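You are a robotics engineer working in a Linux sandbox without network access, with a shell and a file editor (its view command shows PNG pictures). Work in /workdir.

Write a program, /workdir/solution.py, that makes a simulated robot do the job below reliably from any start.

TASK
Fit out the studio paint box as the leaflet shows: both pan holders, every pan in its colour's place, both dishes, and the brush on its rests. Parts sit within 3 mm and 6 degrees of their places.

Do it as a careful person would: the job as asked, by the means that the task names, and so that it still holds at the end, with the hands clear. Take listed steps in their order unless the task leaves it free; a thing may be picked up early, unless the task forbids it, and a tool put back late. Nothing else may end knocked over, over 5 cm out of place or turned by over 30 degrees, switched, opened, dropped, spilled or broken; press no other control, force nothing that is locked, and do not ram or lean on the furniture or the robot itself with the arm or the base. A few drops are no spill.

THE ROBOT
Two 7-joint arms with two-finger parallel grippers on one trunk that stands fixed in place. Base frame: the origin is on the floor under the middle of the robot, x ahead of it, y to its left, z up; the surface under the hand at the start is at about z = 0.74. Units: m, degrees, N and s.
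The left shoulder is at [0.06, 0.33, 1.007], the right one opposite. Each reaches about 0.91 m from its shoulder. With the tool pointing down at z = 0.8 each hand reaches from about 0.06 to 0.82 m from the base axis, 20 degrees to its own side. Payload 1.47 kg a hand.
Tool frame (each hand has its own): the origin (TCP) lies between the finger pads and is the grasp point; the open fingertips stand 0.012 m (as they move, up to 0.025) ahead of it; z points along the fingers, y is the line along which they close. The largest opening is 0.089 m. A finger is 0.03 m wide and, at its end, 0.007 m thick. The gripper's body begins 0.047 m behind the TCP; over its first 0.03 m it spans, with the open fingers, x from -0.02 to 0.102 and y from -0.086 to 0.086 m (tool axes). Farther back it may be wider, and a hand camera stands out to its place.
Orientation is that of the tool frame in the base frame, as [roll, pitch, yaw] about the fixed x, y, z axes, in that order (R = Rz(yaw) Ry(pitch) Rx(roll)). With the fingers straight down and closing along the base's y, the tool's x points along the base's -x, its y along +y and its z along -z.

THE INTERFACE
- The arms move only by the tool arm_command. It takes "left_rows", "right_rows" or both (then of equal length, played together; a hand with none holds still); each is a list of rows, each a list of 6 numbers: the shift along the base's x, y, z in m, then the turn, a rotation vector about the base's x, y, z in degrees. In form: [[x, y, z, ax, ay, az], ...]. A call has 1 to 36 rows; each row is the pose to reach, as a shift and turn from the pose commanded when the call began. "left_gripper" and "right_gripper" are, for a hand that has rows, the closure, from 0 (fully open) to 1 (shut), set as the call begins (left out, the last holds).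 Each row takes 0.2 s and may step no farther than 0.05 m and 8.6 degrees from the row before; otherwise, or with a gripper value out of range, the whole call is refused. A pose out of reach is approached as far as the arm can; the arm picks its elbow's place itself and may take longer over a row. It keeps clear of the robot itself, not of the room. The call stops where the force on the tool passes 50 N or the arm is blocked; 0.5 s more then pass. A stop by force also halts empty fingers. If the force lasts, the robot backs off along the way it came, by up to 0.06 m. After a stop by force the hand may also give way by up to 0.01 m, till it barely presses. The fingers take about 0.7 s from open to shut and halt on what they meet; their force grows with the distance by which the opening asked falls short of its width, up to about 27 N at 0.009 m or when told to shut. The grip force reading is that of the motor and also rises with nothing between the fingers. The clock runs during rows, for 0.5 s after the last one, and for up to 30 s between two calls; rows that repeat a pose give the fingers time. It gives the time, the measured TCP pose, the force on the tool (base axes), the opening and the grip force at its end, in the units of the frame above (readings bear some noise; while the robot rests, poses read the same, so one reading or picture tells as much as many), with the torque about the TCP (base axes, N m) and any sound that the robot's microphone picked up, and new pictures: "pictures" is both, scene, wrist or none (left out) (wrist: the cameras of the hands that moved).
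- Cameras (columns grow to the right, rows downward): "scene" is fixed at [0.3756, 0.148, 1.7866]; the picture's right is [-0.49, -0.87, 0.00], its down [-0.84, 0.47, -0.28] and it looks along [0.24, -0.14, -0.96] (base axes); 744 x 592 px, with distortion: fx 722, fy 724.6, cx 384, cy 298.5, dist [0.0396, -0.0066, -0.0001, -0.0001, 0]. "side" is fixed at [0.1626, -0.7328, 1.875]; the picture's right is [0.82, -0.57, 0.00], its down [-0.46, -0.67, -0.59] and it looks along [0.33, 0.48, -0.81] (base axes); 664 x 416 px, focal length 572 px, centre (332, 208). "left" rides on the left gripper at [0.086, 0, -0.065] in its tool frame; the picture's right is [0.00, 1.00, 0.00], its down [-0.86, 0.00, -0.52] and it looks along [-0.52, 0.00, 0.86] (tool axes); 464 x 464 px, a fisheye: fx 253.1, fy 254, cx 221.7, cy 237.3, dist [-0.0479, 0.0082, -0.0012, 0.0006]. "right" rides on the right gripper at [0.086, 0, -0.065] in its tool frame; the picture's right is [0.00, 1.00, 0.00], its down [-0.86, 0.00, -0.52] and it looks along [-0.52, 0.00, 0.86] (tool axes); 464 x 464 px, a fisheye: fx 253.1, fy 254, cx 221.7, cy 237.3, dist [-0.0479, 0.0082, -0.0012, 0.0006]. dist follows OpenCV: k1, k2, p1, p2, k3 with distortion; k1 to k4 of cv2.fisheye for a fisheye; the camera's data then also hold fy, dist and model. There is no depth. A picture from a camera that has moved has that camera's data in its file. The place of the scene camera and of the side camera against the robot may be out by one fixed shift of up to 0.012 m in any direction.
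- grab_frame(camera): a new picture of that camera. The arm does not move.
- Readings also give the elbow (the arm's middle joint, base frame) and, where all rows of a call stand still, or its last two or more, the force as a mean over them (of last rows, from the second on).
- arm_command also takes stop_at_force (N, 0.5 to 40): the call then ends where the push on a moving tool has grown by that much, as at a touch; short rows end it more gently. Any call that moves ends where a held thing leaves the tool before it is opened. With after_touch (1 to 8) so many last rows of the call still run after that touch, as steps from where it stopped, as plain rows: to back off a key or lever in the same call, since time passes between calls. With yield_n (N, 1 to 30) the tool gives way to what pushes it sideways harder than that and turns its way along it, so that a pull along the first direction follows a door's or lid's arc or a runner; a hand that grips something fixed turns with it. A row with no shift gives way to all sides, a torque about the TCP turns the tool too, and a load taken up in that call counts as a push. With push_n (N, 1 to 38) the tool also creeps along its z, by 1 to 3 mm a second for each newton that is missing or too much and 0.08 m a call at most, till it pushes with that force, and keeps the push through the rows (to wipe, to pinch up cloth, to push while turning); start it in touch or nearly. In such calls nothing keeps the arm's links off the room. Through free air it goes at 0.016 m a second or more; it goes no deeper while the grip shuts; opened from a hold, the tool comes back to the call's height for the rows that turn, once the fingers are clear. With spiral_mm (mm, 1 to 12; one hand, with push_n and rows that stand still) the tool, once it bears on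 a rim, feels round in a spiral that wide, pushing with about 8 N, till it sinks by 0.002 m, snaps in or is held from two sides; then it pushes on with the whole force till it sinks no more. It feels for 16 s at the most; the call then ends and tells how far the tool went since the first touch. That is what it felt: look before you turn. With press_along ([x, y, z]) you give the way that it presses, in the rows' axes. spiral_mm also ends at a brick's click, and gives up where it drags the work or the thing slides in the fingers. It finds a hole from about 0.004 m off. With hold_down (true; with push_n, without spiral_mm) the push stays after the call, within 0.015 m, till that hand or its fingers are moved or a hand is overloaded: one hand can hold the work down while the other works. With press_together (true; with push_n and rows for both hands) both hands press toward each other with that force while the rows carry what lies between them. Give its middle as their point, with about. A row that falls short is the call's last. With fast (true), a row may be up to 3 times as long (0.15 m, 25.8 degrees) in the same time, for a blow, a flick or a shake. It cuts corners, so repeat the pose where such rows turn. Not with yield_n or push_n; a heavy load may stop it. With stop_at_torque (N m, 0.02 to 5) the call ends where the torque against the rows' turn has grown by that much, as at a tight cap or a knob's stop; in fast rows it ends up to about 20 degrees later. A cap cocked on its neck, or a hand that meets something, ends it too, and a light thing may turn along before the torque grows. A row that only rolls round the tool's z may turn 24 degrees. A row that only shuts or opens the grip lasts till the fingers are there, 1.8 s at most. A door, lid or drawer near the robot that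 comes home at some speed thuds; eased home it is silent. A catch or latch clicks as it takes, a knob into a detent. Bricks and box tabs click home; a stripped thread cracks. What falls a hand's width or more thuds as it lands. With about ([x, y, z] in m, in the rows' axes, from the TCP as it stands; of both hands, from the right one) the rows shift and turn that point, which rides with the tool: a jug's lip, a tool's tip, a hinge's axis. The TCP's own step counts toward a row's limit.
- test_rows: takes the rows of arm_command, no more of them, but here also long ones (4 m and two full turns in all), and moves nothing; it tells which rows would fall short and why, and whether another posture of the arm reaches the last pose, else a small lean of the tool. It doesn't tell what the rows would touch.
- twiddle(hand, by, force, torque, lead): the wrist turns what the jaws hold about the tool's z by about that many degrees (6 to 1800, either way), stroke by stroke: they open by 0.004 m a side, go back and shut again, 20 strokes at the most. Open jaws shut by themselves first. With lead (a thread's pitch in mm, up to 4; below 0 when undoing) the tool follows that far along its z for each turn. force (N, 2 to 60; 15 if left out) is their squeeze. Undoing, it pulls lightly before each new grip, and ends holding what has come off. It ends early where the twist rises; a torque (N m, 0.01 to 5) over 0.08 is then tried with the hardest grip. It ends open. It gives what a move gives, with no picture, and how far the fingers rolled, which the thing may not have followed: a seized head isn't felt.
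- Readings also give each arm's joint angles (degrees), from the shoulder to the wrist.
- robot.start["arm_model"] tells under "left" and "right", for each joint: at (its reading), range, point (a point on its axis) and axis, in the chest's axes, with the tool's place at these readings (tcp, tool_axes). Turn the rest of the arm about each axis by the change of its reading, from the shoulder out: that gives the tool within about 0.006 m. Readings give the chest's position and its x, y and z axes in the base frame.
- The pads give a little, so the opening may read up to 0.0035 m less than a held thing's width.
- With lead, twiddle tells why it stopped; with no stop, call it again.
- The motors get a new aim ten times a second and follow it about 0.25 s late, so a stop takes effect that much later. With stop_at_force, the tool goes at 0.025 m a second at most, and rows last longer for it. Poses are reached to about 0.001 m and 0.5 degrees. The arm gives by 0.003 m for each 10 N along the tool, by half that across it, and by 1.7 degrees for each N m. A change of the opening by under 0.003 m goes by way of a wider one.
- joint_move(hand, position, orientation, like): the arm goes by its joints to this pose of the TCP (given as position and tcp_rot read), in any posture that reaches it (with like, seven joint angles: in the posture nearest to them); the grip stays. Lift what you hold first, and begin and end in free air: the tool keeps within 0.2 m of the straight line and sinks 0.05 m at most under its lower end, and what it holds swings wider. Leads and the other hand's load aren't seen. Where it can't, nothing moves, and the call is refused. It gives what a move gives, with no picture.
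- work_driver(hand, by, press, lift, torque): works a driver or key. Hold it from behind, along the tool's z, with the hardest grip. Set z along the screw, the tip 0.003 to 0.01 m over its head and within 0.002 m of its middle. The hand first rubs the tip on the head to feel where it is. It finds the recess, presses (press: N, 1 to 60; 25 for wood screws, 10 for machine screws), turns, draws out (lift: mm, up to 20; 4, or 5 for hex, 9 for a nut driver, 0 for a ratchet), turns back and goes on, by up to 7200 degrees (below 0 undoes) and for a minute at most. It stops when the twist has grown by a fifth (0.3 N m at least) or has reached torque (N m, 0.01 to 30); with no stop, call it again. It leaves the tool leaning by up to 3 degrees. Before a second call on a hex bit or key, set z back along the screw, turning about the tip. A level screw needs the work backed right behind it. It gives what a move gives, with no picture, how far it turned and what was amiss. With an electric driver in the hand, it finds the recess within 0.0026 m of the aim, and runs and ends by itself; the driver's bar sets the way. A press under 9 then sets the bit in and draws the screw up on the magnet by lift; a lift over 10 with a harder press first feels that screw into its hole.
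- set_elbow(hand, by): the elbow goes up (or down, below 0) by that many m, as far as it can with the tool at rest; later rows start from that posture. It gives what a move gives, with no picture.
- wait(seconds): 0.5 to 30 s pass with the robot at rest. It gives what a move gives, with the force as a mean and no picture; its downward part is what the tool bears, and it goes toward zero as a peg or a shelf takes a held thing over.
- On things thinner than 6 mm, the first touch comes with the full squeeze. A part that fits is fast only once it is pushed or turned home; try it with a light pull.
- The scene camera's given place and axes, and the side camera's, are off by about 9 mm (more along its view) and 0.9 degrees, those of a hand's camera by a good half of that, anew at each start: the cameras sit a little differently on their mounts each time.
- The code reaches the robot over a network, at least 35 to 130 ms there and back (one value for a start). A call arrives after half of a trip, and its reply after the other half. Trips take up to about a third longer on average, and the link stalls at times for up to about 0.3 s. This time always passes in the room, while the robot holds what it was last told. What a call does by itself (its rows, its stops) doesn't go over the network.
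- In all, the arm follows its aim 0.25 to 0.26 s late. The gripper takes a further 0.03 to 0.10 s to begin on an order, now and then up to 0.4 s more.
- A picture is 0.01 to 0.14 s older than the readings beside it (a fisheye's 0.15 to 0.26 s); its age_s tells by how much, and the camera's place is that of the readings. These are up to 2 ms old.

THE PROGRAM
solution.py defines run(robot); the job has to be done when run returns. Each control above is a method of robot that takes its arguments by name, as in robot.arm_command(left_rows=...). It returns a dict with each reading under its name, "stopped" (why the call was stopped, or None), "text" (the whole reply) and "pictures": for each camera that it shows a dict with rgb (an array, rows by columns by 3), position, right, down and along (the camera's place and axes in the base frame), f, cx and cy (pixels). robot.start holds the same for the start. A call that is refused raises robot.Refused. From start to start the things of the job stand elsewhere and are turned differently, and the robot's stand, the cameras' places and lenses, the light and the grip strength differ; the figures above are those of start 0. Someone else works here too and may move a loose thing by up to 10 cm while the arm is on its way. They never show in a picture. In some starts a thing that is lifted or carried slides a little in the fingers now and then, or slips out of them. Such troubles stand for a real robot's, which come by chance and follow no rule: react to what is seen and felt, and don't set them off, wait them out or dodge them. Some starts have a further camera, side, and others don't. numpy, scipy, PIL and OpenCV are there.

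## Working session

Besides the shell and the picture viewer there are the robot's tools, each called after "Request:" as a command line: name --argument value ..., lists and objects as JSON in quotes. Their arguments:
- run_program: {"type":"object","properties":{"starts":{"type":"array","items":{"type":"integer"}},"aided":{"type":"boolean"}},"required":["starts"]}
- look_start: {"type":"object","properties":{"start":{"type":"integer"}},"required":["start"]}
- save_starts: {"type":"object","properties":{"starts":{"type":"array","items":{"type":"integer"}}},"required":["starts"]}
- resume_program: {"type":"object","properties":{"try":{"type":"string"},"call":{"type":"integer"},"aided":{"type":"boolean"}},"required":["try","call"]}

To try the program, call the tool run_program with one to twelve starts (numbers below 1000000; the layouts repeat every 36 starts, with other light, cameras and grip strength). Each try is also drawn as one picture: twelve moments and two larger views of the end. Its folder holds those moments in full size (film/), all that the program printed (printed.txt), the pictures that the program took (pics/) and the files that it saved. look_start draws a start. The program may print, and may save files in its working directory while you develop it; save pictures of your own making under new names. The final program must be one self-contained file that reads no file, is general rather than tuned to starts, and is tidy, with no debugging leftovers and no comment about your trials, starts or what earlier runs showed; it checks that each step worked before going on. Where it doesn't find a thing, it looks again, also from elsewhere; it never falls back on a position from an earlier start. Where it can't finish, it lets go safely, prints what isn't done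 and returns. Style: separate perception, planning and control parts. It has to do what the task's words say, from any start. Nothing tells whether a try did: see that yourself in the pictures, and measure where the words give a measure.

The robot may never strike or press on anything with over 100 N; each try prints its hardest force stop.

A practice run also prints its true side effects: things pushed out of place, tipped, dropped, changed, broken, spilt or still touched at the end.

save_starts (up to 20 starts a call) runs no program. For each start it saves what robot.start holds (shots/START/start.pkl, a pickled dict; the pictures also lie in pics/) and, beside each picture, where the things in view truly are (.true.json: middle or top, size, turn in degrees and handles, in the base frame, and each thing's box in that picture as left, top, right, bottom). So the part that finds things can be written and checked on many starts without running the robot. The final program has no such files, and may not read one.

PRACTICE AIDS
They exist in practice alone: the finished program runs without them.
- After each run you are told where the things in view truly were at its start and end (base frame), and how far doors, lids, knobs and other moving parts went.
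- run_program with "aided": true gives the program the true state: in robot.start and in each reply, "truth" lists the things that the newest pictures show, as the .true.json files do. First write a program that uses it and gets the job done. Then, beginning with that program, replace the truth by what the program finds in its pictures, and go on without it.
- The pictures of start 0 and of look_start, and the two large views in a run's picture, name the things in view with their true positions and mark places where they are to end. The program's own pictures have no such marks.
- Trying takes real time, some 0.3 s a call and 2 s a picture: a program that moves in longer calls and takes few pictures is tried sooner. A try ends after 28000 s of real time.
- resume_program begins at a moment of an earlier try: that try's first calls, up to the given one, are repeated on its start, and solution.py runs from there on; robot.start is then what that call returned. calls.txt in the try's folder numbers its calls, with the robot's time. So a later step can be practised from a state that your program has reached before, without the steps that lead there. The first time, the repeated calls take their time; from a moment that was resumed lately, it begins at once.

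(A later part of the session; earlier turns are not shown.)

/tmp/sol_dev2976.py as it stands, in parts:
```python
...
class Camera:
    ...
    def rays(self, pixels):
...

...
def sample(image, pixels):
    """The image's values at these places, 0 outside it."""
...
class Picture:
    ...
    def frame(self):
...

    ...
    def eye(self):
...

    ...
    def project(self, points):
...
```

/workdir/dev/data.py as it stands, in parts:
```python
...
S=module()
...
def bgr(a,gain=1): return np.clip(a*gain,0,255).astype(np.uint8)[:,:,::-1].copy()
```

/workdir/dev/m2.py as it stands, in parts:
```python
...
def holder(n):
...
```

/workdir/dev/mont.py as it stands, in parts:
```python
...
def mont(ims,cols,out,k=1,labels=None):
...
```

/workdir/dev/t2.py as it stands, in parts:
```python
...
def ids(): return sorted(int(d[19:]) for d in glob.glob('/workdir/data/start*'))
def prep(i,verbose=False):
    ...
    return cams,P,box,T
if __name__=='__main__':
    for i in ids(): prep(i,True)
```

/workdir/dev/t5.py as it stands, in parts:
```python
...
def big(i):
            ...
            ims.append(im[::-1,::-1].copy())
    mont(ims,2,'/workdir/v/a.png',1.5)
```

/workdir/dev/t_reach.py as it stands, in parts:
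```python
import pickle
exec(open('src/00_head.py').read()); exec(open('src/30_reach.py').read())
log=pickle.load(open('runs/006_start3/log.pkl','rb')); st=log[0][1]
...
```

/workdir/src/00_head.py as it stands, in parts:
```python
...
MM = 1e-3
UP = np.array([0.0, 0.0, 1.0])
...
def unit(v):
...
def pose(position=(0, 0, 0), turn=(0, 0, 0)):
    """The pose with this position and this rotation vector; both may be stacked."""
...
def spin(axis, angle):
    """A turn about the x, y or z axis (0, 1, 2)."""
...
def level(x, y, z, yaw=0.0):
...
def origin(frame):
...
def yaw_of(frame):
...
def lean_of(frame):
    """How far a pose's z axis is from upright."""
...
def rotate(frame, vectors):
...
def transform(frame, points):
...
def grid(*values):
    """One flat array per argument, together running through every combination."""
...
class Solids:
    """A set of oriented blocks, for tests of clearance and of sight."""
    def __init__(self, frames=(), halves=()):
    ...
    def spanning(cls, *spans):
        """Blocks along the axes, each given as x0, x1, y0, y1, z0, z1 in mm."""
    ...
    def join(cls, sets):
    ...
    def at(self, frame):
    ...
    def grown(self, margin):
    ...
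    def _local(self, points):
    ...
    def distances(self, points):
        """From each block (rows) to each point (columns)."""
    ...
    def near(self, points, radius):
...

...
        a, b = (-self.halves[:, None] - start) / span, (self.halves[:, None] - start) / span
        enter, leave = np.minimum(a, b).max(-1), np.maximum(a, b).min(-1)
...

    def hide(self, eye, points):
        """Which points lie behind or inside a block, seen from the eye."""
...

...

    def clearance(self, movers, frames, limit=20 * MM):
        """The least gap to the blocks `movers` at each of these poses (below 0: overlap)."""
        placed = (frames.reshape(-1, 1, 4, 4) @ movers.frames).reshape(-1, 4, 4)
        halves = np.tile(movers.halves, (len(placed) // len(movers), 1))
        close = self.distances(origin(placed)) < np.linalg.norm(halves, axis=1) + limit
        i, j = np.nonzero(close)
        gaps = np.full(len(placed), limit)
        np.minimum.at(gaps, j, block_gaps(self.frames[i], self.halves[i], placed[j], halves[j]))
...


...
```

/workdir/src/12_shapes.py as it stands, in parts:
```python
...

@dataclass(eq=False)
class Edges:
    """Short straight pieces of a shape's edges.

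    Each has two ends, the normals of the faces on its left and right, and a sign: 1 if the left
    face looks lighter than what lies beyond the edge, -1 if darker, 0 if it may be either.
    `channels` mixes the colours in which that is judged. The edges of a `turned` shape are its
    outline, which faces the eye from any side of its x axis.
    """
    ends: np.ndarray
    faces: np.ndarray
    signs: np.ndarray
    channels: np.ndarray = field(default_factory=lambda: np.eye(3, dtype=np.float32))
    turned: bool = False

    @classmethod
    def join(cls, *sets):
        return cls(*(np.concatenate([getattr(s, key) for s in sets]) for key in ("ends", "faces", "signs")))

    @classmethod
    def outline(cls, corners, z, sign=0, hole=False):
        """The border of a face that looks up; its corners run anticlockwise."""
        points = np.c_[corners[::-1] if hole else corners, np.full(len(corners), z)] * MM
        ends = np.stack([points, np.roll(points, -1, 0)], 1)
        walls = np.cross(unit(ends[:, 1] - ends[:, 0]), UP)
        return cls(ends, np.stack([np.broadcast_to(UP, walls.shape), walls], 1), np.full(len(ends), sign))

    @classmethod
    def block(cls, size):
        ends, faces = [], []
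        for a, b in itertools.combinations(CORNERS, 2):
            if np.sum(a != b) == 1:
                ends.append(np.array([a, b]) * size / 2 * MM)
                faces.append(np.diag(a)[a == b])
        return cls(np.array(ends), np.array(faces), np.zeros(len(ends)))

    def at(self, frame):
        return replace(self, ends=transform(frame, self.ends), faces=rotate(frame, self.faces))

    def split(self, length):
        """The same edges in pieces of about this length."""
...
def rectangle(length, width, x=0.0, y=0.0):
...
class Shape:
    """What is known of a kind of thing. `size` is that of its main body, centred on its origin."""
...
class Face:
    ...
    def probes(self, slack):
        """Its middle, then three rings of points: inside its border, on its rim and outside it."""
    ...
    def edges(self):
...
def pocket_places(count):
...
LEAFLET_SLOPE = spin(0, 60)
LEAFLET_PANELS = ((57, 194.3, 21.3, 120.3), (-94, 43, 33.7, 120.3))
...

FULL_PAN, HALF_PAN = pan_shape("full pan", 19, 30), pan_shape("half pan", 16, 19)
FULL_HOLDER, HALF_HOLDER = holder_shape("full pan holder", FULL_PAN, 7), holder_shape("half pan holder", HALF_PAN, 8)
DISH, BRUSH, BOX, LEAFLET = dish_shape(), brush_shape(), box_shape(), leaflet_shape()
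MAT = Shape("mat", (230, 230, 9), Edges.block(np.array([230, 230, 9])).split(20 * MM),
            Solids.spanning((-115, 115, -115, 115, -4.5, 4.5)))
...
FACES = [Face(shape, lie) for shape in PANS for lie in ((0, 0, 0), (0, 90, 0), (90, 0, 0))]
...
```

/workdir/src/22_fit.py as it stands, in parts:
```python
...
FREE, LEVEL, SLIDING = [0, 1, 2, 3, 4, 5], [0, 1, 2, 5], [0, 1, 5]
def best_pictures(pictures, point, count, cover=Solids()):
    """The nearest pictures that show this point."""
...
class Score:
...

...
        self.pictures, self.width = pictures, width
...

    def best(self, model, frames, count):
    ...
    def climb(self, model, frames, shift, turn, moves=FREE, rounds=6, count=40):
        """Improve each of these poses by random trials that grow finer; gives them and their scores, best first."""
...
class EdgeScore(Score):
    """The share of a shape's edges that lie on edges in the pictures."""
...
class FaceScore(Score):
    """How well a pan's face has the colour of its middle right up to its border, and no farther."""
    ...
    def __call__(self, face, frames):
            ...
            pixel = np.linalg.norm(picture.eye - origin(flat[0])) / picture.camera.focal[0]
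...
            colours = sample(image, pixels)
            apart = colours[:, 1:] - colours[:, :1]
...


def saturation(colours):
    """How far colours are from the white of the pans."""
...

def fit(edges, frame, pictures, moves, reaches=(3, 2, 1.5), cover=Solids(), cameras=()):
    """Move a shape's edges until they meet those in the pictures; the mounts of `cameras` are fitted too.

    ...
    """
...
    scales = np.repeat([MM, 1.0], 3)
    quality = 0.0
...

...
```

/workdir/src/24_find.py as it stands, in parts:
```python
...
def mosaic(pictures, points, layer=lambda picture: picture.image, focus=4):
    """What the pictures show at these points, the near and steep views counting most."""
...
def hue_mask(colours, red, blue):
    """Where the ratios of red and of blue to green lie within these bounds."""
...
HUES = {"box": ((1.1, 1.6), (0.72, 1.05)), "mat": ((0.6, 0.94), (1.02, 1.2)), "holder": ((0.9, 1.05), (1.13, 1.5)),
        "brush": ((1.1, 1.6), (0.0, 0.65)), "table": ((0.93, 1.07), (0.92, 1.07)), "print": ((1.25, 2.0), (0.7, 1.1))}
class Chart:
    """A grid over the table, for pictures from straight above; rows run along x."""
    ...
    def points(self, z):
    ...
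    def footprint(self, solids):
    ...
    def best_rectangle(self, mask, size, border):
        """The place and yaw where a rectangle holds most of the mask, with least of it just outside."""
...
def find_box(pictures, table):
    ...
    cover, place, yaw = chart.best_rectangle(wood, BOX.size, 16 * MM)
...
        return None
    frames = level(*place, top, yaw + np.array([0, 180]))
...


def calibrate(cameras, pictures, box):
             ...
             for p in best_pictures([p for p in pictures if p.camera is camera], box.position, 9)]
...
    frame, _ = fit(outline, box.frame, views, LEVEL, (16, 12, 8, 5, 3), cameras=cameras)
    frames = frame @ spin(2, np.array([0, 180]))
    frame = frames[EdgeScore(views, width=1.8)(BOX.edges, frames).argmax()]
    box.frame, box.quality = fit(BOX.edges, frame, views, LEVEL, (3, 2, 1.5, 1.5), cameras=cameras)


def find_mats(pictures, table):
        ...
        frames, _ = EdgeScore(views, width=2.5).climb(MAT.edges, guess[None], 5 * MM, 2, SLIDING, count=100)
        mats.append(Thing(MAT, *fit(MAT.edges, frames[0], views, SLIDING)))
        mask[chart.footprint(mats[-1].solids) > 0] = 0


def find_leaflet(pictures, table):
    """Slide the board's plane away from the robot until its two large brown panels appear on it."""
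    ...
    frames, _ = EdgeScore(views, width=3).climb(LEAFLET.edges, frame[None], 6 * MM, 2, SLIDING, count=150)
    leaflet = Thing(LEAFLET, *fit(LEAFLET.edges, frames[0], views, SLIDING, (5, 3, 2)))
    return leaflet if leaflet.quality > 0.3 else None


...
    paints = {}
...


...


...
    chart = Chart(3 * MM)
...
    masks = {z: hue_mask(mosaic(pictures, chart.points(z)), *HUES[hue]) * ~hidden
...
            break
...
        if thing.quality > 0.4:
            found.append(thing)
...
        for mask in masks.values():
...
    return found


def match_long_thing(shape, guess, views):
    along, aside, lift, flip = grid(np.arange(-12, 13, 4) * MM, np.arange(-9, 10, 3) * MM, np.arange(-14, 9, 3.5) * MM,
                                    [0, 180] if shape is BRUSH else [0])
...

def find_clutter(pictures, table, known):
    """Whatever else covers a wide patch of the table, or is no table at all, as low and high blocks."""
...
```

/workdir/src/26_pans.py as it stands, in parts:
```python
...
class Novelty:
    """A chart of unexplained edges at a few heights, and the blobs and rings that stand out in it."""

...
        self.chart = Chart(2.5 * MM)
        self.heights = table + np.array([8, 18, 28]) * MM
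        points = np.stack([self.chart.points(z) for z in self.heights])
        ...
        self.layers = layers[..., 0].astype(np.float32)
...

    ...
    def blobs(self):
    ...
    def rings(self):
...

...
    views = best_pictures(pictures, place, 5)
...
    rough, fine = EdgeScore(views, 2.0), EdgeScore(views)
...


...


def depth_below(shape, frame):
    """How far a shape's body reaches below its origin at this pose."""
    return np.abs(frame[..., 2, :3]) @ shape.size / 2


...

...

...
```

```bash
cd /workdir
python - <<'E'
s=open('src/00_head.py').read()
a=s.index('    def hide(self'); b=s.index('    def clearance(')
s=s[:a]+'''    def _entries(self, starts, ends):
        """For each line, the share of its length at which it first enters a block."""
        start = self._local(starts)
        span = self._local(ends) - start + 1e-12
        a, b = (-self.halves[:, None] - start) / span, (self.halves[:, None] - start) / span
        enter, leave = np.minimum(a, b).max(-1), np.maximum(a, b).min(-1)
        return np.where((enter < leave) & (leave > 0), enter, np.inf).min(0, initial=np.inf)

    def hide(self, eye, points):
        """Which points lie behind or inside a block, seen from the eye."""
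        return self._entries(eye[None], points) < 1

    def top(self, points):
        """The height of the highest block over or under each point."""
        ground = np.reshape(points, (-1, 3)) * [1, 1, 0]
        return 2 - self._entries(ground + 2 * UP, ground + UP)

'''+s[b:]
open('src/00_head.py','w').write(s)

s=open('src/22_fit.py').read()
s=s.replace('''def fit(shape, frame, pictures, moves,''','''def fit(edges, frame, pictures, moves,''').replace('''    edges = shape.edges.split(max(shape.size.max() / 12, 8 * MM))
''','''    edges = edges.split(max(np.ptp(edges.ends, axis=(0, 1)).max() / 12, 6 * MM))
''').replace("Move a shape until its edges meet those in the pictures;","Move a shape's edges until they meet those in the pictures;")
s=s.replace("face.probes(self.width * pixel)","face.probes(max(self.width * pixel, 1.2 * MM * (self.width - 0.7)))")
s=s.replace('''            pixels = picture.project(transform(flat, face.probes(max(self.width * pixel, 1.2 * MM * (self.width - 0.7)))))
''','''            slack = max(self.width * pixel, (self.width - 0.7) * 1.2 * MM)
            pixels = picture.project(transform(flat, face.probes(slack)))
''')
s=s.replace("def __init__(self, pictures, width=1.3):","def __init__(self, pictures, width=1.35):")
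open('src/22_fit.py','w').write(s)

s=open('src/24_find.py').read()
s=s.replace('''    outline = Shape("outline", BOX.size / MM, Edges.outline(rectangle(*BOX.size[:2] / MM), 0), Solids())
''','''    outline = Edges.outline(rectangle(*BOX.size[:2] / MM), 0)
''').replace("fit(BOX, frame","fit(BOX.edges, frame").replace("fit(MAT, frames","fit(MAT.edges, frames").replace("fit(LEAFLET, frames","fit(LEAFLET.edges, frames").replace("fit(shape, frames[0]","fit(shape.edges, frames[0]")
a=s.index('def find_long_thing'); b=s.index('def find_clutter')
s=s[:a]+'''def read_leaflet(pictures, leaflet):
    """The colour that the leaflet's view from above shows in each pocket, for each size of pan."""
    paints = {}
    for row in ROWS:
        pockets = np.c_[pocket_places(row.count), np.full(row.count, row.y)]
        spots = np.c_[LEAFLET_PLAN_MIDDLE + LEAFLET_PLAN_SCALE * pockets, np.zeros(row.count)] * MM
        spots = transform(leaflet.frame @ LEAFLET_SLOPE, spots)
        paints[row.pan] = np.array([colour_at(spot, best_pictures(pictures, spot, 3)) for spot in spots]) / LEAFLET_SHADE
    return paints


def colour_at(point, views):
    patch = np.stack(grid([-1, 0, 1], [-1, 0, 1]), -1)
    return np.median([sample(p.image, p.project(point[None]) + patch).mean(0) for p in views] or [[0, 0, 0]], 0)


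def find_long_things(shapes, hue, pictures, table, known):
    """One thing for each of these shapes: long patches of their colour, each matched in every way it can lie."""
    chart = Chart(3 * MM)
    hidden = chart.footprint(known) > 0
    masks = {z: hue_mask(mosaic(pictures, chart.points(z)), *HUES[hue]) * ~hidden
             for z in table + np.array([12, 25]) * MM}
    found, missing, smallest = [], list(shapes), shapes[-1]
    for _ in range(len(shapes) + 2):
        cover, place, yaw, z = max(((*chart.best_rectangle(mask, smallest.size, 12 * MM), z)
                                    for z, mask in masks.items()), key=lambda patch: patch[0])
        if cover < 0.2 or not missing:
            break
        guess, views = level(*place, z, yaw), best_pictures(pictures, np.r_[place, z], 5)
        thing = max((match_long_thing(shape, guess, views) for shape in set(missing)), key=lambda t: t.quality)
        if thing.quality > 0.4:
            found.append(thing)
            missing.remove(thing.shape)
        for mask in masks.values():
            mask[chart.footprint(smallest.solids.at(guess).grown(8 * MM)) > 0] = 0
    return found


def match_long_thing(shape, guess, views):
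    along, aside, lift, flip = grid(np.arange(-12, 13, 4) * MM, np.arange(-9, 10, 3) * MM, np.arange(-14, 9, 3.5) * MM,
                                    [0, 180] if shape is BRUSH else [0])
    frames = guess @ pose(np.c_[along, aside, lift]) @ spin(2, flip)
    rough, fine = EdgeScore(views, width=2.2), EdgeScore(views)
    frames, _ = rough.climb(shape.edges, rough.best(shape.edges, frames, 8), 2 * MM, 1.5, rounds=3, count=25)
    frames, _ = fine.climb(shape.edges, frames, 1 * MM, 0.8, rounds=3, count=25)
    return level_or_leaning(shape, frames[0], views)


def level_or_leaning(shape, frame, views):
    """Fit a shape from this guess; it counts as level unless leaning fits clearly better."""
    leaning, _ = fit(shape.edges, frame, views, FREE)
    leaning = shape.edges.facing(leaning, origin(leaning) + UP)
    flat, _ = fit(shape.edges, level(*origin(leaning), yaw_of(leaning)), views, LEVEL)
    scores = EdgeScore(views)(shape.edges, np.array([flat, leaning]))
    return Thing(shape, leaning, scores[1]) if scores[1] > scores[0] + 0.04 else Thing(shape, flat, scores[0])


'''+s[b:]
s=s.replace('''    if cover < 0.45:
        return None''','''    if cover < 0.25:
        return None''')
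open('src/24_find.py','w').write(s)

s=open('src/12_shapes.py').read()
s=s.replace('''LEAFLET_PANELS = ((57, 194.3, 21.3, 120.3), (-94, 43, 33.7, 120.3))
''','''LEAFLET_PANELS = ((57, 194.3, 21.3, 120.3), (-94, 43, 33.7, 120.3))
LEAFLET_PLAN_MIDDLE, LEAFLET_PLAN_SCALE = np.array([125.7, 70.8]), 0.592
LEAFLET_SHADE = 0.78
''')
a=s.index('@dataclass(eq=False)\nclass Thing')
s=s[:a]+'''@dataclass
class Row:
    """A holder, the pans that it takes, and where its slot lies across the box (mm)."""
    holder: Shape
    pan: Shape
    count: int
    y: float


ROWS = (Row(FULL_HOLDER, FULL_PAN, 7, 56), Row(HALF_HOLDER, HALF_PAN, 8, 5))


@dataclass(eq=False)
class Place:
    """Where a part belongs, in the box's frame; a pan's place also has its pocket's number and its holder's place."""
    name: str
    shape: Shape
    frame: np.ndarray
    step: int
    pocket: int = None
    within: "Place" = None


def kit_places():
    """Every part's place, with the leaflet's step that fills it."""
    places = []
    for step, row in enumerate(ROWS, 3):
        slot = Place(row.holder.name, row.holder, pose(np.array([0, row.y, 0]) * MM), 2)
        places += [slot] + [Place(f"{row.pan.name} {n + 1}", row.pan, pose(np.array([x, row.y, 5]) * MM), step, n, slot)
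                            for n, x in enumerate(pocket_places(row.count))]
    places += [Place(f"dish {n}", DISH, pose(np.array([x, -50, 7]) * MM), 5) for n, x in ((1, -83), (2, 83))]
    places.append(Place("brush", BRUSH, pose(np.array([0, -50, 11]) * MM), 5))
    return sorted(places, key=lambda place: place.step)


PLACES = kit_places()


@dataclass(eq=False)
class Thing:
    """A shape at a pose. A part that sits where it belongs has that `seat`; a pan has the `tint` that was seen."""
    shape: Shape
    frame: np.ndarray
    quality: float = 1.0
    tint: np.ndarray = None
    seat: Place = None

    @property
    def position(self):
        return origin(self.frame)

    @property
    def solids(self):
        return self.shape.solids.at(self.frame)

    @property
    def upright(self):
        return lean_of(self.frame) < 1


'''
open('src/12_shapes.py','w').write(s)

s=open('src/26_pans.py').read()
s=s[:s.index('def search(')]
s=s.replace("def __init__(self, pictures, scene, known):","def __init__(self, pictures, table, known, ignored):").replace("self.heights = scene.table +","self.heights = table +")
s=s.replace("self.open = self.chart.footprint(Solids.join([scene.leaflet.solids, scene.clutter.grown(-2 * MM)])) == 0","self.open = self.chart.footprint(ignored) == 0")
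s+='''def match_dish(place, pictures, floors):
    views = best_pictures(pictures, place, 5)
    x, y, lift = grid(np.arange(-10, 11, 2.5) * MM, np.arange(-10, 11, 2.5) * MM, np.arange(7, 17, 3) * MM)
    frames = level(place[0] + x, place[1] + y, floors.top(place) + lift)
    rough, fine = EdgeScore(views, 2.0), EdgeScore(views)
    frames, _ = rough.climb(DISH.edges, rough.best(DISH.edges, frames, 5), 1.2 * MM, 5, rounds=3, count=30)
    frames, _ = fine.climb(DISH.edges, frames, 0.7 * MM, 3, rounds=4, count=30)
    return level_or_leaning(DISH, frames[0], views)


LEANS = pose(turn=[(25, 0, 0), (-25, 0, 0), (0, 35, 0), (0, -35, 0)])


def depth_below(shape, frame):
    """How far a shape's body reaches below its origin at this pose."""
    return np.abs(frame[..., 2, :3]) @ shape.size / 2


def match_pan(place, pictures, floors, solids):
    """The pan that the pictures show best near a place: level on any face, or leaning where the ground is uneven."""
    x, y, yaw = grid(np.arange(-9, 10, 3) * MM, np.arange(-9, 10, 3) * MM, np.arange(0, 180, 15))
    around = np.c_[x, y, 0 * x]
    solids, floor = solids.near(place, 0.15), floors.top(place + around)
    lowest = floors.top(place + 2 * around[::12]).min()
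    uneven = solids.top(place + 2.2 * around[::12]).max() > lowest + 2 * MM
    views = best_pictures(pictures, np.r_[place[:2], floor.max() + 10 * MM], 5, solids)
    rough, fine = FaceScore(views[:3], 2.8), FaceScore(views)
    found = [Thing(HALF_PAN, pose(place), 0.0)]

    def search(face, frames, moves, rounds, doubt):
        frames = frames[solids.near(place, 40 * MM).distances(origin(frames)).min(0, initial=1) > 4 * MM]
        if len(frames):
            frames, scores = fine.climb(face, rough.best(face, frames, 4), 1.2 * MM, 6, moves, rounds, 5 * rounds)
            found.append(Thing(face.shape, frames[0], scores[0] - doubt))

    for face in FACES:
        flat = level(place[0] + x, place[1] + y, floor + face.size[2] / 2, yaw) @ face.lie
        search(face, flat, SLIDING, 4, 0 if face.painted else 0.04)
        if face.painted and uneven:
            search(face, np.concatenate([level(place[0] + x, place[1] + y, lowest + depth_below(face.shape, lean), yaw)
                                         @ lean for lean in LEANS]), FREE, 8, 0.08)
    return read_paint(max(found, key=lambda pan: pan.quality), pictures, solids)


def read_paint(pan, pictures, solids):
    """Tell the painted face from the white base by their colours; the pan is turned over if they say so."""
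    def look(frame):
        middle = origin(frame @ pose([0, 0, pan.shape.size[2] / 2]))
        facing = [p for p in pictures if unit(p.eye - middle) @ frame[:3, 2] > 0.3]
        views = best_pictures(facing, middle, 5, solids)
        if not views:
            return 0.2, frame, None
        tint = colour_at(middle, views)
        shade = 0.7 if lean_of(frame) < 50 else 0.3
        return saturation(tint) + max(1 - tint.mean() / shade, 0) + 0.1 * (lean_of(frame) < 50), frame, tint

    _, pan.frame, pan.tint = max(look(pan.frame), look(pan.frame @ spin(1, 180)), key=lambda face: face[0])
    return pan


def tint_distance(a, b):
    """Between every colour of a (rows) and of b (columns): mostly by hue, a little by lightness."""
    a, b = (np.c_[c / (c.sum(1, keepdims=True) + 0.01), 0.15 * np.log(c.mean(1) + 0.05)] for c in (a, b))
    return np.linalg.norm(a[:, None] - b, axis=2)


'''
open('src/26_pans.py','w').write(s)
E
cat > dev/t11.py <<'E'
from t2 import *
from types import SimpleNamespace as NS
import contextlib
@contextlib.contextmanager
def tm(n,d):
    t=time.process_time(); yield; d[n]=d.get(n,0)+time.process_time()-t
def run(i,D):
    with tm('prep',D): cams,P,box,T=prep(i); table=box.position[2]-.018
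    with tm('mats',D): mats=S.find_mats(P,table)
    with tm('leaf',D): L=S.find_leaflet(P,table); paints=S.read_leaflet(P,L)
    with tm('long',D): H=S.find_long_things(S.HOLDERS,'holder',P,table,L.solids); B=S.find_long_things([S.BRUSH],'brush',P,table,L.solids)
    with tm('clut',D): cl=S.find_clutter(P,table,S.Solids.join([t.solids for t in [box,L]+mats]))
    known=[box]+mats+H+B; ground=S.Solids.spanning((200,1100,-800,800,-40,0)).at(S.level(0,0,table))
    floors=S.Solids.join([ground,S.Solids(box.solids.frames[:1],box.solids.halves[:1])]+[m.solids for m in mats])
    with tm('nov',D): N=S.Novelty(P,table,known,S.Solids.join([L.solids,cl.grown(-.002)]))
    with tm('dish',D): Ds=sorted([S.match_dish(p,P,floors) for p in N.rings()],key=lambda d:-d.quality)
    print(i,'H',[(round(h.position[2]*1000,1),round(S.lean_of(h.frame)),round(float(h.quality),2)) for h in H+B],'D',[(*np.round(d.position*1000).astype(int).tolist(),round(S.lean_of(d.frame)),round(float(d.quality),2)) for d in Ds[:3]])
    known+=Ds[:2]; solids=S.Solids.join([ground,cl,L.solids]+[t.solids for t in known]); found=[]; n=0
    with tm('pans',D):
      for b in N.blobs():
        if S.Solids.join([t.solids for t in Ds[:2]+[f for f in found if f.quality>.45]]).top(b)>0: continue
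        found.append(S.match_pan(b,P,floors,solids)); n+=1
    found.sort(key=lambda t:-t.quality); keep=[]
    for f in found:
        if all(k.solids.distances(f.position)>.004 for k in keep): keep.append(f)
    out=[]; seen=set()
    for a in keep:
        t=min((t for t in T.values() if t['name'].endswith('pan')),key=lambda t:np.linalg.norm(a.position-t['centre']))
        e=(a.position-t['centre'])*1000+[0,0,1]; d=S.tint_distance(a.tint[None],paints[a.shape])[0] if a.tint is not None else np.ones(1)
        tag='%d%s%d:%d'%(a.quality*100,a.shape.name[0],d.argmin(),d.min()*100)
        if np.linalg.norm(e)<12:
            seen.add(t['name']); ok=a.shape.name in t['name'] and np.abs(e).max()<1.6 and abs(S.lean_of(a.frame)-t['tilt'])<10
            if not ok or t['tilt']>60: out.append('[%s %s %d %d %s]'%(tag,t['name'][:8],t['tilt'],S.lean_of(a.frame),'ok' if ok else np.round(e)))
        elif a.quality>.25: out.append('(%s %d,%d l%d)'%(tag,*(a.position[:2]*1000),S.lean_of(a.frame)))
    print('   ',n,' '.join(out),'MISSED' ,[n for n in T if n.endswith('pan') and n not in seen])
if __name__=='__main__':
    D={}; I=[int(a) for a in sys.argv[1:]] or ids()
    for i in I: run(i,D)
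    print({k:round(v/len(I),1) for k,v in D.items()})
E
cd dev; export OMP_NUM_THREADS=1; (python t11.py 0 3 4 6 7 8 9 11 > /tmp/a.txt 2>&1 & python t11.py 14 16 19 21 22 26 29 > /tmp/b.txt 2>&1; wait); cat /tmp/a.txt /tmp/b.txt
```

```text
/tmp/sol_dev3103.py:1042: RuntimeWarning: invalid value encountered in matmul
  flat = level(place[0] + x, place[1] + y, floor + face.size[2] / 2, yaw) @ face.lie
/tmp/sol_dev3103.py:142: RuntimeWarning: invalid value encountered in matmul
  return (points[..., None, :, :] - origin(self.frames)[:, None]) @ self.frames[:, :3, :3]
/tmp/sol_dev3103.py:1045: RuntimeWarning: invalid value encountered in matmul
  search(face, np.concatenate([level(place[0] + x, place[1] + y, lowest + depth_below(face.shape, lean), yaw)
0 H [(np.float64(762.2), 0, 0.69), (np.float64(762.5), 0, 0.73), (np.float64(760.1), 0, 0.86)] D [(511, -383, 750, 0, 0.59), (488, -279, 750, 0, 0.54), (686, 160, 757, 17, 0.25)]
    38 (79h7:6 573,-441 l90) [75h4:10 teal hal 90 90 ok] [61h6:19 purple f 0 0 [-3. -2. -0.]] (57f4:16 761,163 l0) (54f4:15 761,284 l0) (50h0:100 638,-315 l179) (34h0:100 259,9 l180) (32h0:100 263,534 l180) (31f4:19 1003,-267 l0) (30h6:5 829,530 l19) (28h0:100 259,-721 l180) MISSED []
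3 H [(np.float64(762.6), 0, 0.76), (np.float64(762.7), 0, 0.73), (np.float64(760.0), 0, 0.88)] D [(604, -281, 759, 0, 0.76), (566, -383, 759, 0, 0.72), (206, -554, 750, 0, 0.24)]
    44 (97h7:1 701,6 l0) [81f0:100 orange f 90 151 [1. 0. 1.]] [62f2:6 red full 0 0 [-1.  2.  0.]] (55f0:100 711,211 l128) (55h0:100 663,-336 l179) [55h4:18 green fu 0 0 [ 1. -5.  0.]] (50f3:19 711,313 l36) (45f0:100 221,551 l90) (41h0:100 211,570 l179) (39h7:4 207,467 l0) (37h7:8 202,-523 l0) (36h6:4 211,-463 l0) (33h6:6 825,591 l0) (28f3:16 728,595 l38) (26h6:4 211,522 l0) (25h6:4 908,220 l0) (25h6:3 943,611 l0) MISSED []
4 H [(np.float64(762.4), 0, 0.72), (np.float64(762.4), 0, 0.71), (np.float64(757.9), 0, 0.88)] D [(670, -173, 750, 0, 0.72), (579, -268, 759, 0, 0.7), (998, 165, 750, 0, 0.27)]
    40 [86h2:7 gold hal 90 89 ok] (85h7:1 590,-382 l0) [68f0:4 yellow f 0 0 [ 2. -1. -0.]] (64h0:100 669,-351 l179) (56f4:15 761,285 l37) (54f4:16 760,163 l0) (42h7:5 690,-187 l56) (38h6:6 249,-715 l0) (36h0:100 261,531 l141) (35h6:4 259,464 l0) (28h6:5 824,535 l0) (27h0:100 259,-704 l143) MISSED []
6 H [(np.float64(762.6), 0, 0.74), (np.float64(762.6), 0, 0.71), (np.float64(760.6), 0, 0.85)] D [(704, -39, 751, 0, 0.73), (560, -300, 758, 0, 0.69), (198, -51, 744, 19, 0.32)]
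    42 [70f3:4 pink ful 0 5 [-0.  0.  2.]] (65h7:1 713,-379 l0) [61h6:18 purple f 0 0 [6. 1. 0.]] (57h7:7 702,309 l16) (54f3:18 710,212 l52) (48h6:1 533,-162 l0) (40h0:100 212,573 l180) (40h0:100 216,541 l179) (38h7:3 581,-315 l60) (35h6:3 713,-104 l0) (31h2:6 820,594 l27) (31f3:19 794,-212 l40) (27h6:4 834,220 l0) (26h6:3 224,-556 l0) (25h6:4 882,221 l0) MISSED []
7 H [(np.float64(762.0), 0, 0.74), (np.float64(761.9), 0, 0.73), (np.float64(759.5), 0, 0.87)] D [(688, -309, 759, 0, 0.7), (465, -159, 750, 0, 0.56), (724, 196, 739, 0, 0.29)]
    38 (94h7:3 781,63 l0) (53f3:17 761,382 l124) (48f4:16 764,240 l0) (46h0:100 514,-89 l180) (35f3:18 820,643 l0) (35h6:4 970,643 l0) (34h7:5 719,-310 l0) (33f3:17 266,624 l0) (32h0:100 259,-515 l179) (32h0:100 999,288 l179) (26h7:10 829,-715 l0) MISSED []
8 H [(np.float64(762.7), 0, 0.72), (np.float64(762.8), 0, 0.69), (np.float64(760.9), 0, 0.87)] D [(714, -34, 756, 17, 0.74), (727, 51, 750, 0, 0.69), (196, 543, 737, 14, 0.31)]
    40 (88h7:2 636,-161 l0) [67f0:100 green fu 90 89 ok] (57f4:16 711,431 l50) [55h6:18 purple f 22 0 [ 2.  6. -6.]] [55h1:9 orange f 0 0 [3. 6. 0.]] (49f3:17 711,309 l30) (48h0:100 453,-109 l179) [44h2:13 pink ful 0 0 [-5. -4.  0.]] (38h6:4 216,677 l0) (35h6:4 943,689 l0) (35h2:7 712,690 l0) (34h6:6 210,-476 l0) (31h2:7 339,689 l0) (31h0:100 211,-558 l179) (29f0:100 237,-581 l89) (28f3:18 200,-534 l0) (28h2:7 817,685 l13) MISSED []
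9 H [(np.float64(762.2), 0, 0.77), (np.float64(762.0), 0, 0.72), (np.float64(759.4), 0, 0.87)] D [(544, -268, 759, 0, 0.7), (382, -251, 750, 0, 0.58), (992, 66, 752, 2, 0.4)]
    37 (91h7:1 437,-230 l0) [79h7:9 teal hal 90 90 ok] (64h1:15 776,230 l0) [58h6:20 purple f 0 0 [ 2.  6. -0.]] (55f4:15 715,260 l0) (49f4:16 713,163 l0) (43h0:100 214,532 l179) (37f4:17 545,-296 l0) (34h6:3 211,471 l0) (33h0:100 212,-549 l179) (29h0:100 763,-413 l180) (27h6:6 816,535 l0) (25h0:100 881,174 l180) MISSED ['grey half pan']
11 H [(np.float64(762.8), 0, 0.72), (np.float64(762.6), 0, 0.73), (np.float64(761.6), 0, 0.86)] D [(616, -412, 760, 0, 0.68), (506, -262, 750, 0, 0.57), (984, -281, 750, 13, 0.38)]
    37 (98h7:2 773,-19 l0) (56h0:100 496,-426 l179) [54h5:11 blue ful 20 0 [-3. -4. -4.]] (54f4:16 764,260 l0) (50f4:15 762,160 l20) (40f4:20 634,-431 l44) (34h0:100 259,-76 l179) (31h6:4 992,-289 l0) (28h6:6 824,530 l15) (25h6:5 732,535 l0) MISSED []
{'prep': 1.4, 'mats': 0.9, 'leaf': 0.7, 'long': 4.7, 'clut': 0.1, 'nov': 1.6, 'dish': 0.7, 'pans': 5.5}
/tmp/sol_dev3104.py:1042: RuntimeWarning: invalid value encountered in matmul
  flat = level(place[0] + x, place[1] + y, floor + face.size[2] / 2, yaw) @ face.lie
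/tmp/sol_dev3104.py:142: RuntimeWarning: invalid value encountered in matmul
  return (points[..., None, :, :] - origin(self.frames)[:, None]) @ self.frames[:, :3, :3]
/tmp/sol_dev3104.py:1045: RuntimeWarning: invalid value encountered in matmul
  search(face, np.concatenate([level(place[0] + x, place[1] + y, lowest + depth_below(face.shape, lean), yaw)
14 H [(np.float64(762.3), 0, 0.7), (np.float64(762.6), 0, 0.73), (np.float64(760.5), 0, 0.87)] D [(734, -213, 759, 0, 0.72), (497, -227, 750, 0, 0.61), (736, 172, 757, 0, 0.32)]
    37 (82h0:100 813,-318 l89) (56h0:100 498,-366 l180) [52h1:14 orange f 0 0 [0. 5. 0.]] [52h6:20 purple f 0 0 [-4. -4.  0.]] (51f4:15 762,285 l37) [50h6:16 purple f 0 0 [5. 5. 0.]] (48h7:6 774,161 l0) (39h7:3 719,-191 l0) (32h6:5 767,-209 l0) (29h7:6 257,475 l0) (28h6:5 818,530 l13) (27h0:100 260,-718 l180) (26h0:100 1003,-257 l89) MISSED []
16 H [(np.float64(762.9), 0, 0.7), (np.float64(762.5), 0, 0.73), (np.float64(761.0), 0, 0.86)] D [(711, -347, 759, 0, 0.76), (869, -383, 751, 0, 0.63), (765, 7, 751, 26, 0.24)]
    40 [92f0:14 yellow f 90 89 ok] (91h7:3 485,-133 l0) [61h2:23 red full 0 0 [-1.  5.  0.]] (52f4:15 761,235 l29) [52h4:5 teal hal 0 28 [-2. -1.  0.]] [51h2:15 pink ful 0 0 [0. 7. 0.]] (50f4:16 762,111 l29) (49h0:100 424,-296 l179) (46h2:7 246,-64 l0) (40h0:100 259,481 l156) (34h7:6 248,-731 l0) (32f0:100 989,485 l89) MISSED ['purple full pan']
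19 H [(np.float64(762.1), 0, 0.69), (np.float64(762.2), 0, 0.66), (np.float64(759.7), 0, 0.87)] D [(722, 97, 750, 0, 0.68), (454, -79, 750, 0, 0.59), (1008, 37, 756, 20, 0.42)]
    39 (85h7:4 629,-60 l0) (83h7:3 713,-291 l89) (61f4:16 711,436 l32) [59f3:3 pink ful 0 0 [-2.  1. -0.]] (48f4:18 709,314 l0) (41h6:7 204,-529 l0) (40h6:5 212,676 l0) [40h6:19 purple f 0 25 [ 7.  5. -2.]] (37h6:3 210,477 l0) (35h2:7 814,689 l0) (32h2:7 758,689 l0) (29h6:3 941,689 l0) MISSED []
21 H [(np.float64(762.7), 0, 0.68), (np.float64(762.7), 0, 0.66), (np.float64(760.8), 0, 0.87)] D [(711, -386, 756, 19, 0.68), (821, -330, 750, 0, 0.65), (189, 448, 737, 12, 0.36)]
    37 (94h7:2 844,-259 l0) [80f6:14 green fu 90 89 ok] (53f3:18 711,212 l48) (52f3:21 711,335 l21) (49h0:100 647,-152 l179) (43h0:100 215,-554 l180) (42f0:100 213,563 l180) (40h6:3 210,468 l0) (38h6:5 227,582 l0) (32h2:5 812,593 l0) (30h6:4 210,515 l0) (26f3:17 879,229 l0) (25h7:6 871,-221 l0) (25h7:5 891,-219 l0) [0h6:4 cream ha 0 0 [  2. -10.   3.]] MISSED []
22 H [(np.float64(762.5), 0, 0.73), (np.float64(762.4), 0, 0.7), (np.float64(760.1), 0, 0.88)] D [(694, -364, 759, 0, 0.68), (392, -269, 750, 0, 0.55), (1007, 124, 754, 0, 0.32)]
    41 (93h7:0 481,-106 l0) [79f0:13 yellow f 90 90 ok] [67f6:4 green fu 0 0 [-0.  2. -0.]] (52f4:15 711,213 l46) [52h6:19 purple f 0 0 [-1. -5. -0.]] (50f4:14 711,335 l35) (40h0:100 213,-589 l180) (38h0:100 213,572 l179) (35h6:4 211,470 l0) (33h6:4 223,-563 l0) (33h2:6 812,593 l0) (33h0:100 211,-549 l179) (33h0:100 223,563 l90) (27h6:3 854,220 l0) (26h7:6 921,-219 l0) (26h7:6 890,-219 l0) MISSED []
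26 H [(np.float64(762.1), 0, 0.75), (np.float64(762.2), 0, 0.74), (np.float64(759.6), 0, 0.87)] D [(640, -253, 759, 0, 0.76), (876, -381, 750, 0, 0.64), (193, -444, 738, 8, 0.33)]
    41 (63h0:100 620,-470 l0) (59h0:100 618,-371 l180) (58f4:16 711,285 l31) (56f4:21 711,166 l20) (52h0:100 676,-430 l117) (43h7:8 202,-534 l0) (40f0:100 218,-549 l179) (40h0:100 211,-455 l180) (40h6:3 211,464 l0) (38h6:5 485,82 l0) (32h7:5 641,-225 l0) (29h6:5 814,530 l19) [0h6:4 blue hal 0 0 [ 9. -5.  3.]] MISSED []
29 H [(np.float64(763.0), 0, 0.71), (np.float64(763.0), 0, 0.7), (np.float64(760.2), 0, 0.87)] D [(730, -92, 751, 0, 0.68), (384, -175, 750, 0, 0.56), (193, 446, 738, 7, 0.35)]
    39 [79f2:10 red full 90 90 ok] (72h6:4 500,-443 l0) [60h2:1 brown ha 0 0 [ 0. -2.  0.]] [60h2:15 pink ful 0 0 [ 3. -7.  0.]] [57h2:15 pink ful 0 0 [-3.  8.  0.]] (55h0:100 850,-358 l180) (54f0:100 710,164 l124) (53f3:20 711,280 l34) (44h0:100 404,-157 l127) (39f4:26 196,-538 l0) (38h6:3 211,469 l0) (34h0:100 221,-582 l90) (33h0:100 214,533 l180) (28h6:6 816,535 l0) (26h6:3 878,172 l0) MISSED ['cream half pan']
{'prep': 1.4, 'mats': 0.9, 'leaf': 0.7, 'long': 4.8, 'clut': 0.1, 'nov': 1.6, 'dish': 0.8, 'pans': 4.9}
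```

```bash
cd /workdir/dev && cat > t7.py <<'E'
from t2 import *
def crop(p,c,r=24,k=4):
    u=p.project(c[None])[0]; M=np.array([[k,0,r*k-k*u[0]],[0,k,r*k-k*u[1]]],np.float32)
    return cv2.warpAffine(bgr(p.image*150),M,(2*r*k,2*r*k),flags=cv2.INTER_CUBIC),M
if __name__=='__main__':
    ims=[]
    for a in sys.argv[1:]:
        i,n=a.split(':'); cams,P,box,T=prep(int(i))
        c=np.array([float(v) for v in n.split(',')])/1000 if ',' in n else np.array([t for k,t in T.items() if k.startswith(n)][0]['centre'])
        V=S.best_pictures(P,c,3)
        for p in V+[V[-1]]*(3-len(V)):
            im,M=crop(p,c,34,2); cv2.putText(im,'%s %d'%(a[:12],np.linalg.norm(p.eye-c)*1000),(2,10),0,.4,(0,255,255)); ims.append(im)
    mont(ims,9,'/workdir/v/a.png',1)
E
python t7.py 9:grey 16:purple 29:cream 21:cream "26:blue h" 8:714,-34,756 21:711,-386,756 0:573,-441,748 0:638,-315,753 3:orange 14:813,-318,748 19:713,-291,756 26:620,-470,745 26:618,-371,753 26:676,-430,750 29:500,-443,745 29:850,-358,745 29:404,-157,748 9:776,230,753 6:533,-162,745 6:713,-379,753
```

```text
(no output)
```

View /workdir/v/a.png

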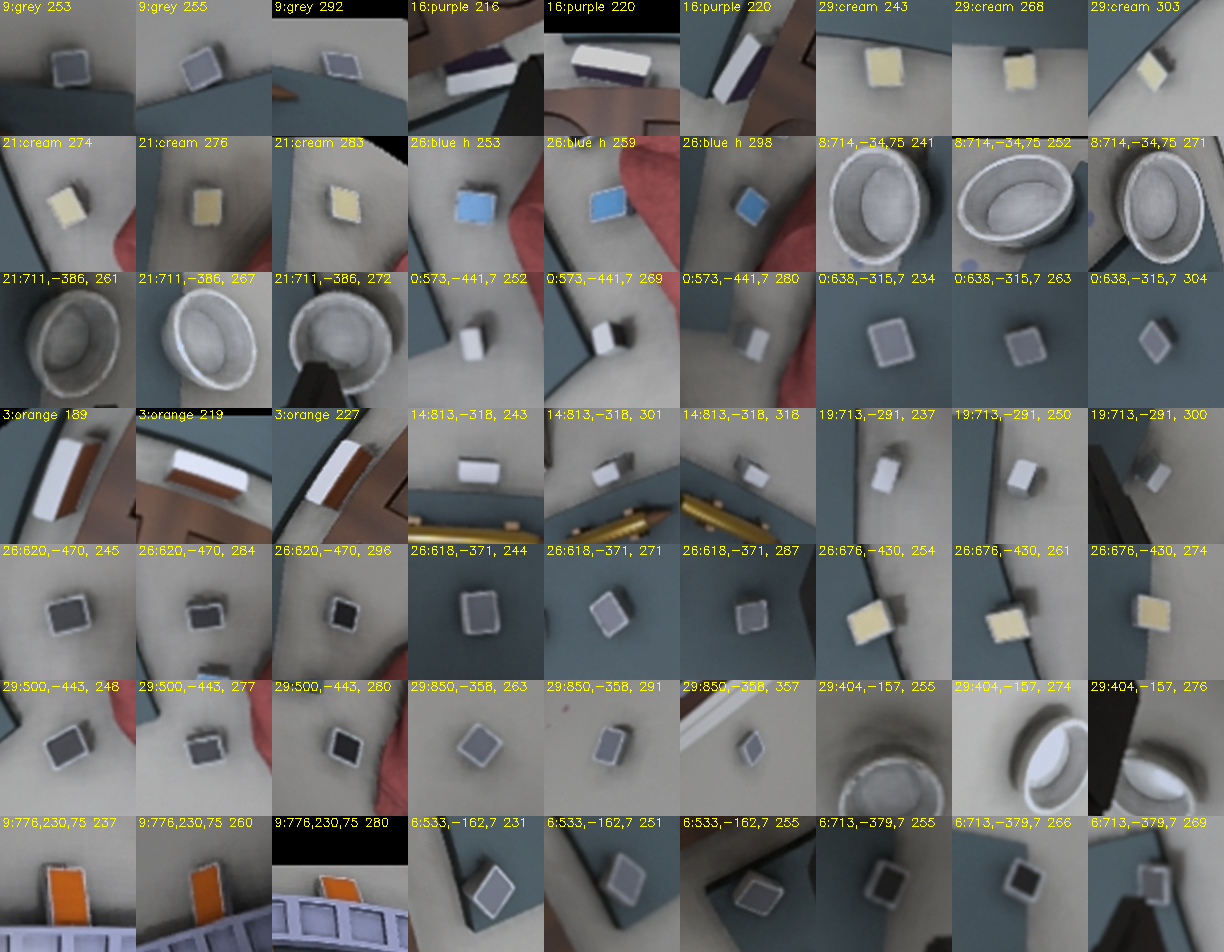

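```bash
cd /workdir/dev && cat > t12.py <<'E'
from t5 import *
MM=1e-3
def patches(p,floors,solids):
    im=cv2.GaussianBlur(p.image,(0,0),.8)
    slope=np.sqrt(sum(cv2.Sobel(im,-1,*w)**2 for w in ((1,0),(0,1))).mean(2))/8/(im.mean(2)+.4)
    out=[]
    for lim in LIM:
        flat=((slope<lim)|(p.camera.mask(p.opening)==0)).astype(np.uint8)
        n,lab,st,cen=cv2.connectedComponentsWithStats(flat,connectivity=4)
        k=(st[:,4]>=8)&(st[:,4]<3000)&(st[:,4]>.3*st[:,2]*st[:,3]); out.append(np.c_[cen[k],st[k,4]])
    o=np.concatenate(out); rays=S.rotate(p.frame,p.camera.rays(o[:,:2])); o,rays=o[rays[:,2]<-.45],rays[rays[:,2]<-.45]
    z=np.full(len(o),.752)
    for _ in range(2):
        d=(z-p.eye[2])/rays[:,2]; pts=p.eye+rays*d[:,None]; z=np.maximum(floors.top(pts),.7)+.011
    area=o[:,2]*(d/253)**2/-rays[:,2]/MM**2
    k=(area>25)&(area<560)&(d<.42)&~solids.hide(p.eye,pts)
    return pts[k]
LIM=[float(v) for v in os.environ.get('LIM','.015,.035').split(',')]
for i in [int(a) for a in sys.argv[1:]] or ids():
    P,sc,T=big(i); t=time.time()
    ground=S.Solids.spanning((200,1100,-800,800,-40,0)).at(S.level(0,0,sc.table)); b=sc.box.solids
    floors=S.Solids.join([ground,S.Solids(b.frames[:1],b.halves[:1])]+[m.solids for m in sc.mats]); solids=S.Solids.join([t.solids for t in sc.holders+[sc.leaflet]])
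    P=P[:9]+P[15:24]
    A=[patches(p,floors,solids) for p in P]; pts=np.concatenate(A); who=np.concatenate([np.full(len(a),k) for k,a in enumerate(A)])
    near=np.linalg.norm((pts[:,None]-pts)[...,:2],axis=2)<.009; votes=np.array([len(set(who[r])) for r in near]); seeds=[]
    for k in np.argsort(-votes):
        c=pts[near[k]].mean(0)
        if all(np.linalg.norm((c-s)[:2])>.011 for s,v in seeds): seeds.append((c,votes[k]))
    res=[];used=set()
    for n,tr in T.items():
        if n.endswith('pan'):
            d=[np.linalg.norm((s-tr['centre'])[:2]) for s,v in seeds]; k=int(np.argmin(d)); used.add(k); res.append('%d/%d'%(d[k]*1000,seeds[k][1]))
    oth=[v for k,(s,v) in enumerate(seeds) if k not in used]
    print(i,' '.join(res),'| others',[sum(np.array(oth)>=k) .item() for k in (1,2,3,4)],'%.1fs'%(time.time()-t))
E
python t12.py
```

```text
0 0/3 0/6 0/6 0/5 0/5 1/6 1/6 0/5 0/4 0/5 0/5 3/6 0/4 | others [124, 15, 5, 3] 0.3s
3 0/5 2/4 0/4 1/4 0/5 0/5 0/4 0/6 0/3 0/3 0/3 2/5 0/7 | others [119, 29, 11, 5] 0.3s
4 0/4 0/6 0/2 0/4 2/6 0/3 0/5 0/7 2/5 0/4 0/3 0/3 0/5 | others [138, 21, 8, 4] 0.3s
6 0/3 0/4 0/4 1/6 1/5 0/5 0/4 0/5 0/5 0/4 0/6 0/4 0/6 | others [103, 25, 8, 4] 0.3s
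7 0/4 0/3 0/4 0/4 1/3 0/5 0/4 0/6 0/3 0/6 0/6 0/4 0/5 | others [132, 22, 12, 3] 0.3s
8 0/5 0/5 0/6 0/5 3/4 0/3 3/3 0/4 0/5 0/4 0/5 0/6 0/4 | others [138, 38, 9, 6] 0.3s
9 0/5 0/3 4/4 0/4 0/4 0/4 0/5 0/3 0/4 0/6 2/4 0/5 0/5 | others [133, 28, 15, 7] 0.3s
11 0/5 0/3 0/5 0/4 0/3 1/4 0/5 0/6 0/4 0/5 0/3 0/2 0/4 | others [117, 25, 8, 2] 0.3s
14 0/4 0/5 0/7 0/3 0/5 0/4 0/6 0/5 0/5 0/4 0/6 0/4 0/6 | others [127, 17, 5, 3] 0.3s
16 1/2 0/6 0/4 0/6 5/4 0/3 0/4 0/5 0/6 0/6 0/3 2/3 0/4 | others [111, 21, 7, 3] 0.3s
19 0/2 0/2 0/3 1/4 0/2 0/6 0/5 0/5 0/4 0/5 0/3 0/5 0/4 | others [129, 30, 9, 7] 0.3s
21 0/4 0/2 0/5 0/6 0/3 1/5 1/3 0/7 0/4 0/4 0/3 0/5 0/5 | others [122, 26, 11, 2] 0.3s
22 1/4 0/3 0/5 0/4 0/6 0/6 0/3 0/6 0/4 0/4 0/6 0/5 0/5 | others [128, 31, 15, 7] 0.3s
26 0/3 0/5 0/3 3/7 2/4 0/5 0/6 1/3 0/4 0/6 0/3 0/2 0/4 | others [126, 26, 10, 2] 0.3s
29 0/6 0/5 3/4 0/5 0/4 0/5 1/4 0/5 0/5 0/3 0/4 0/6 0/5 | others [133, 25, 10, 3] 0.3s
```

```bash
cd /workdir/dev && python - <<'E'
s=open('t12.py').read()
s=s.replace("(area>25)&(area<560)","(area>500)&(area<2600)").replace("st[:,4]<3000","st[:,4]<30000").replace("<.009","<.016").replace(">.011 for",">.025 for")
s=s.replace("""    for n,tr in T.items():
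        if n.endswith('pan'):""","""    for tr in [dict(centre=np.r_[d,0]/1000) for d in DD[i]]:
        if 1:""")
s=s.replace("LIM=[","""DD={0:[(511,-383),(488,-279)],3:[(604,-281),(566,-383)],4:[(670,-173),(579,-268)],6:[(704,-39),(560,-300)],7:[(688,-309),(465,-159)],8:[(714,-34),(727,51)],9:[(544,-268),(382,-251)],11:[(616,-412),(506,-262)],14:[(734,-213),(497,-227)],16:[(711,-347),(869,-383)],19:[(722,97),(454,-79)],21:[(711,-386),(821,-330)],22:[(694,-364),(392,-269)],26:[(640,-253),(876,-381)],29:[(730,-92),(384,-175)]}
LIM=[""").replace("'%.1fs'%(time.time()-t))","end=' ; ')")
open('t13.py','w').write(s)
E
python t13.py; echo; LIM=.015,.025,.04 python t13.py
```

```text
0 3/4 2/3 | others [9, 2, 2, 1] ; 3 0/4 2/4 | others [15, 3, 2, 2] ; 4 0/3 3/5 | others [10, 3, 0, 0] ; 6 3/3 3/5 | others [10, 3, 2, 1] ; 7 1/4 3/4 | others [16, 6, 2, 1] ; 8 2/4 1/4 | others [18, 8, 2, 2] ; 9 2/4 4/3 | others [10, 5, 1, 0] ; 11 2/3 2/3 | others [12, 3, 2, 1] ; 14 3/3 1/4 | others [14, 3, 2, 0] ; 16 3/5 8/3 | others [11, 3, 0, 0] ; 19 1/3 3/5 | others [15, 6, 1, 0] ; 21 6/3 2/3 | others [13, 3, 1, 1] ; 22 3/2 2/3 | others [13, 5, 2, 0] ; 26 1/4 8/3 | others [10, 3, 2, 1] ; 29 1/3 1/3 | others [8, 4, 1, 1] ; 
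0 5/5 1/3 | others [9, 2, 2, 1] ; 3 1/4 2/4 | others [15, 3, 2, 2] ; 4 1/3 4/5 | others [11, 3, 1, 0] ; 6 1/5 5/5 | others [9, 3, 2, 1] ; 7 2/4 4/4 | others [19, 6, 2, 1] ; 8 2/5 1/4 | others [18, 8, 2, 2] ; 9 2/3 7/3 | others [11, 5, 1, 0] ; 11 2/3 4/4 | others [12, 4, 2, 1] ; 14 3/3 1/5 | others [14, 3, 2, 0] ; 16 5/5 6/3 | others [12, 3, 0, 0] ; 19 2/4 0/5 | others [14, 5, 1, 0] ; 21 7/3 3/3 | others [13, 3, 2, 1] ; 22 18/3 3/4 | others [10, 5, 2, 1] ; 26 1/5 6/3 | others [11, 3, 2, 1] ; 29 2/4 1/3 | others [10, 4, 1, 1] ; 
```

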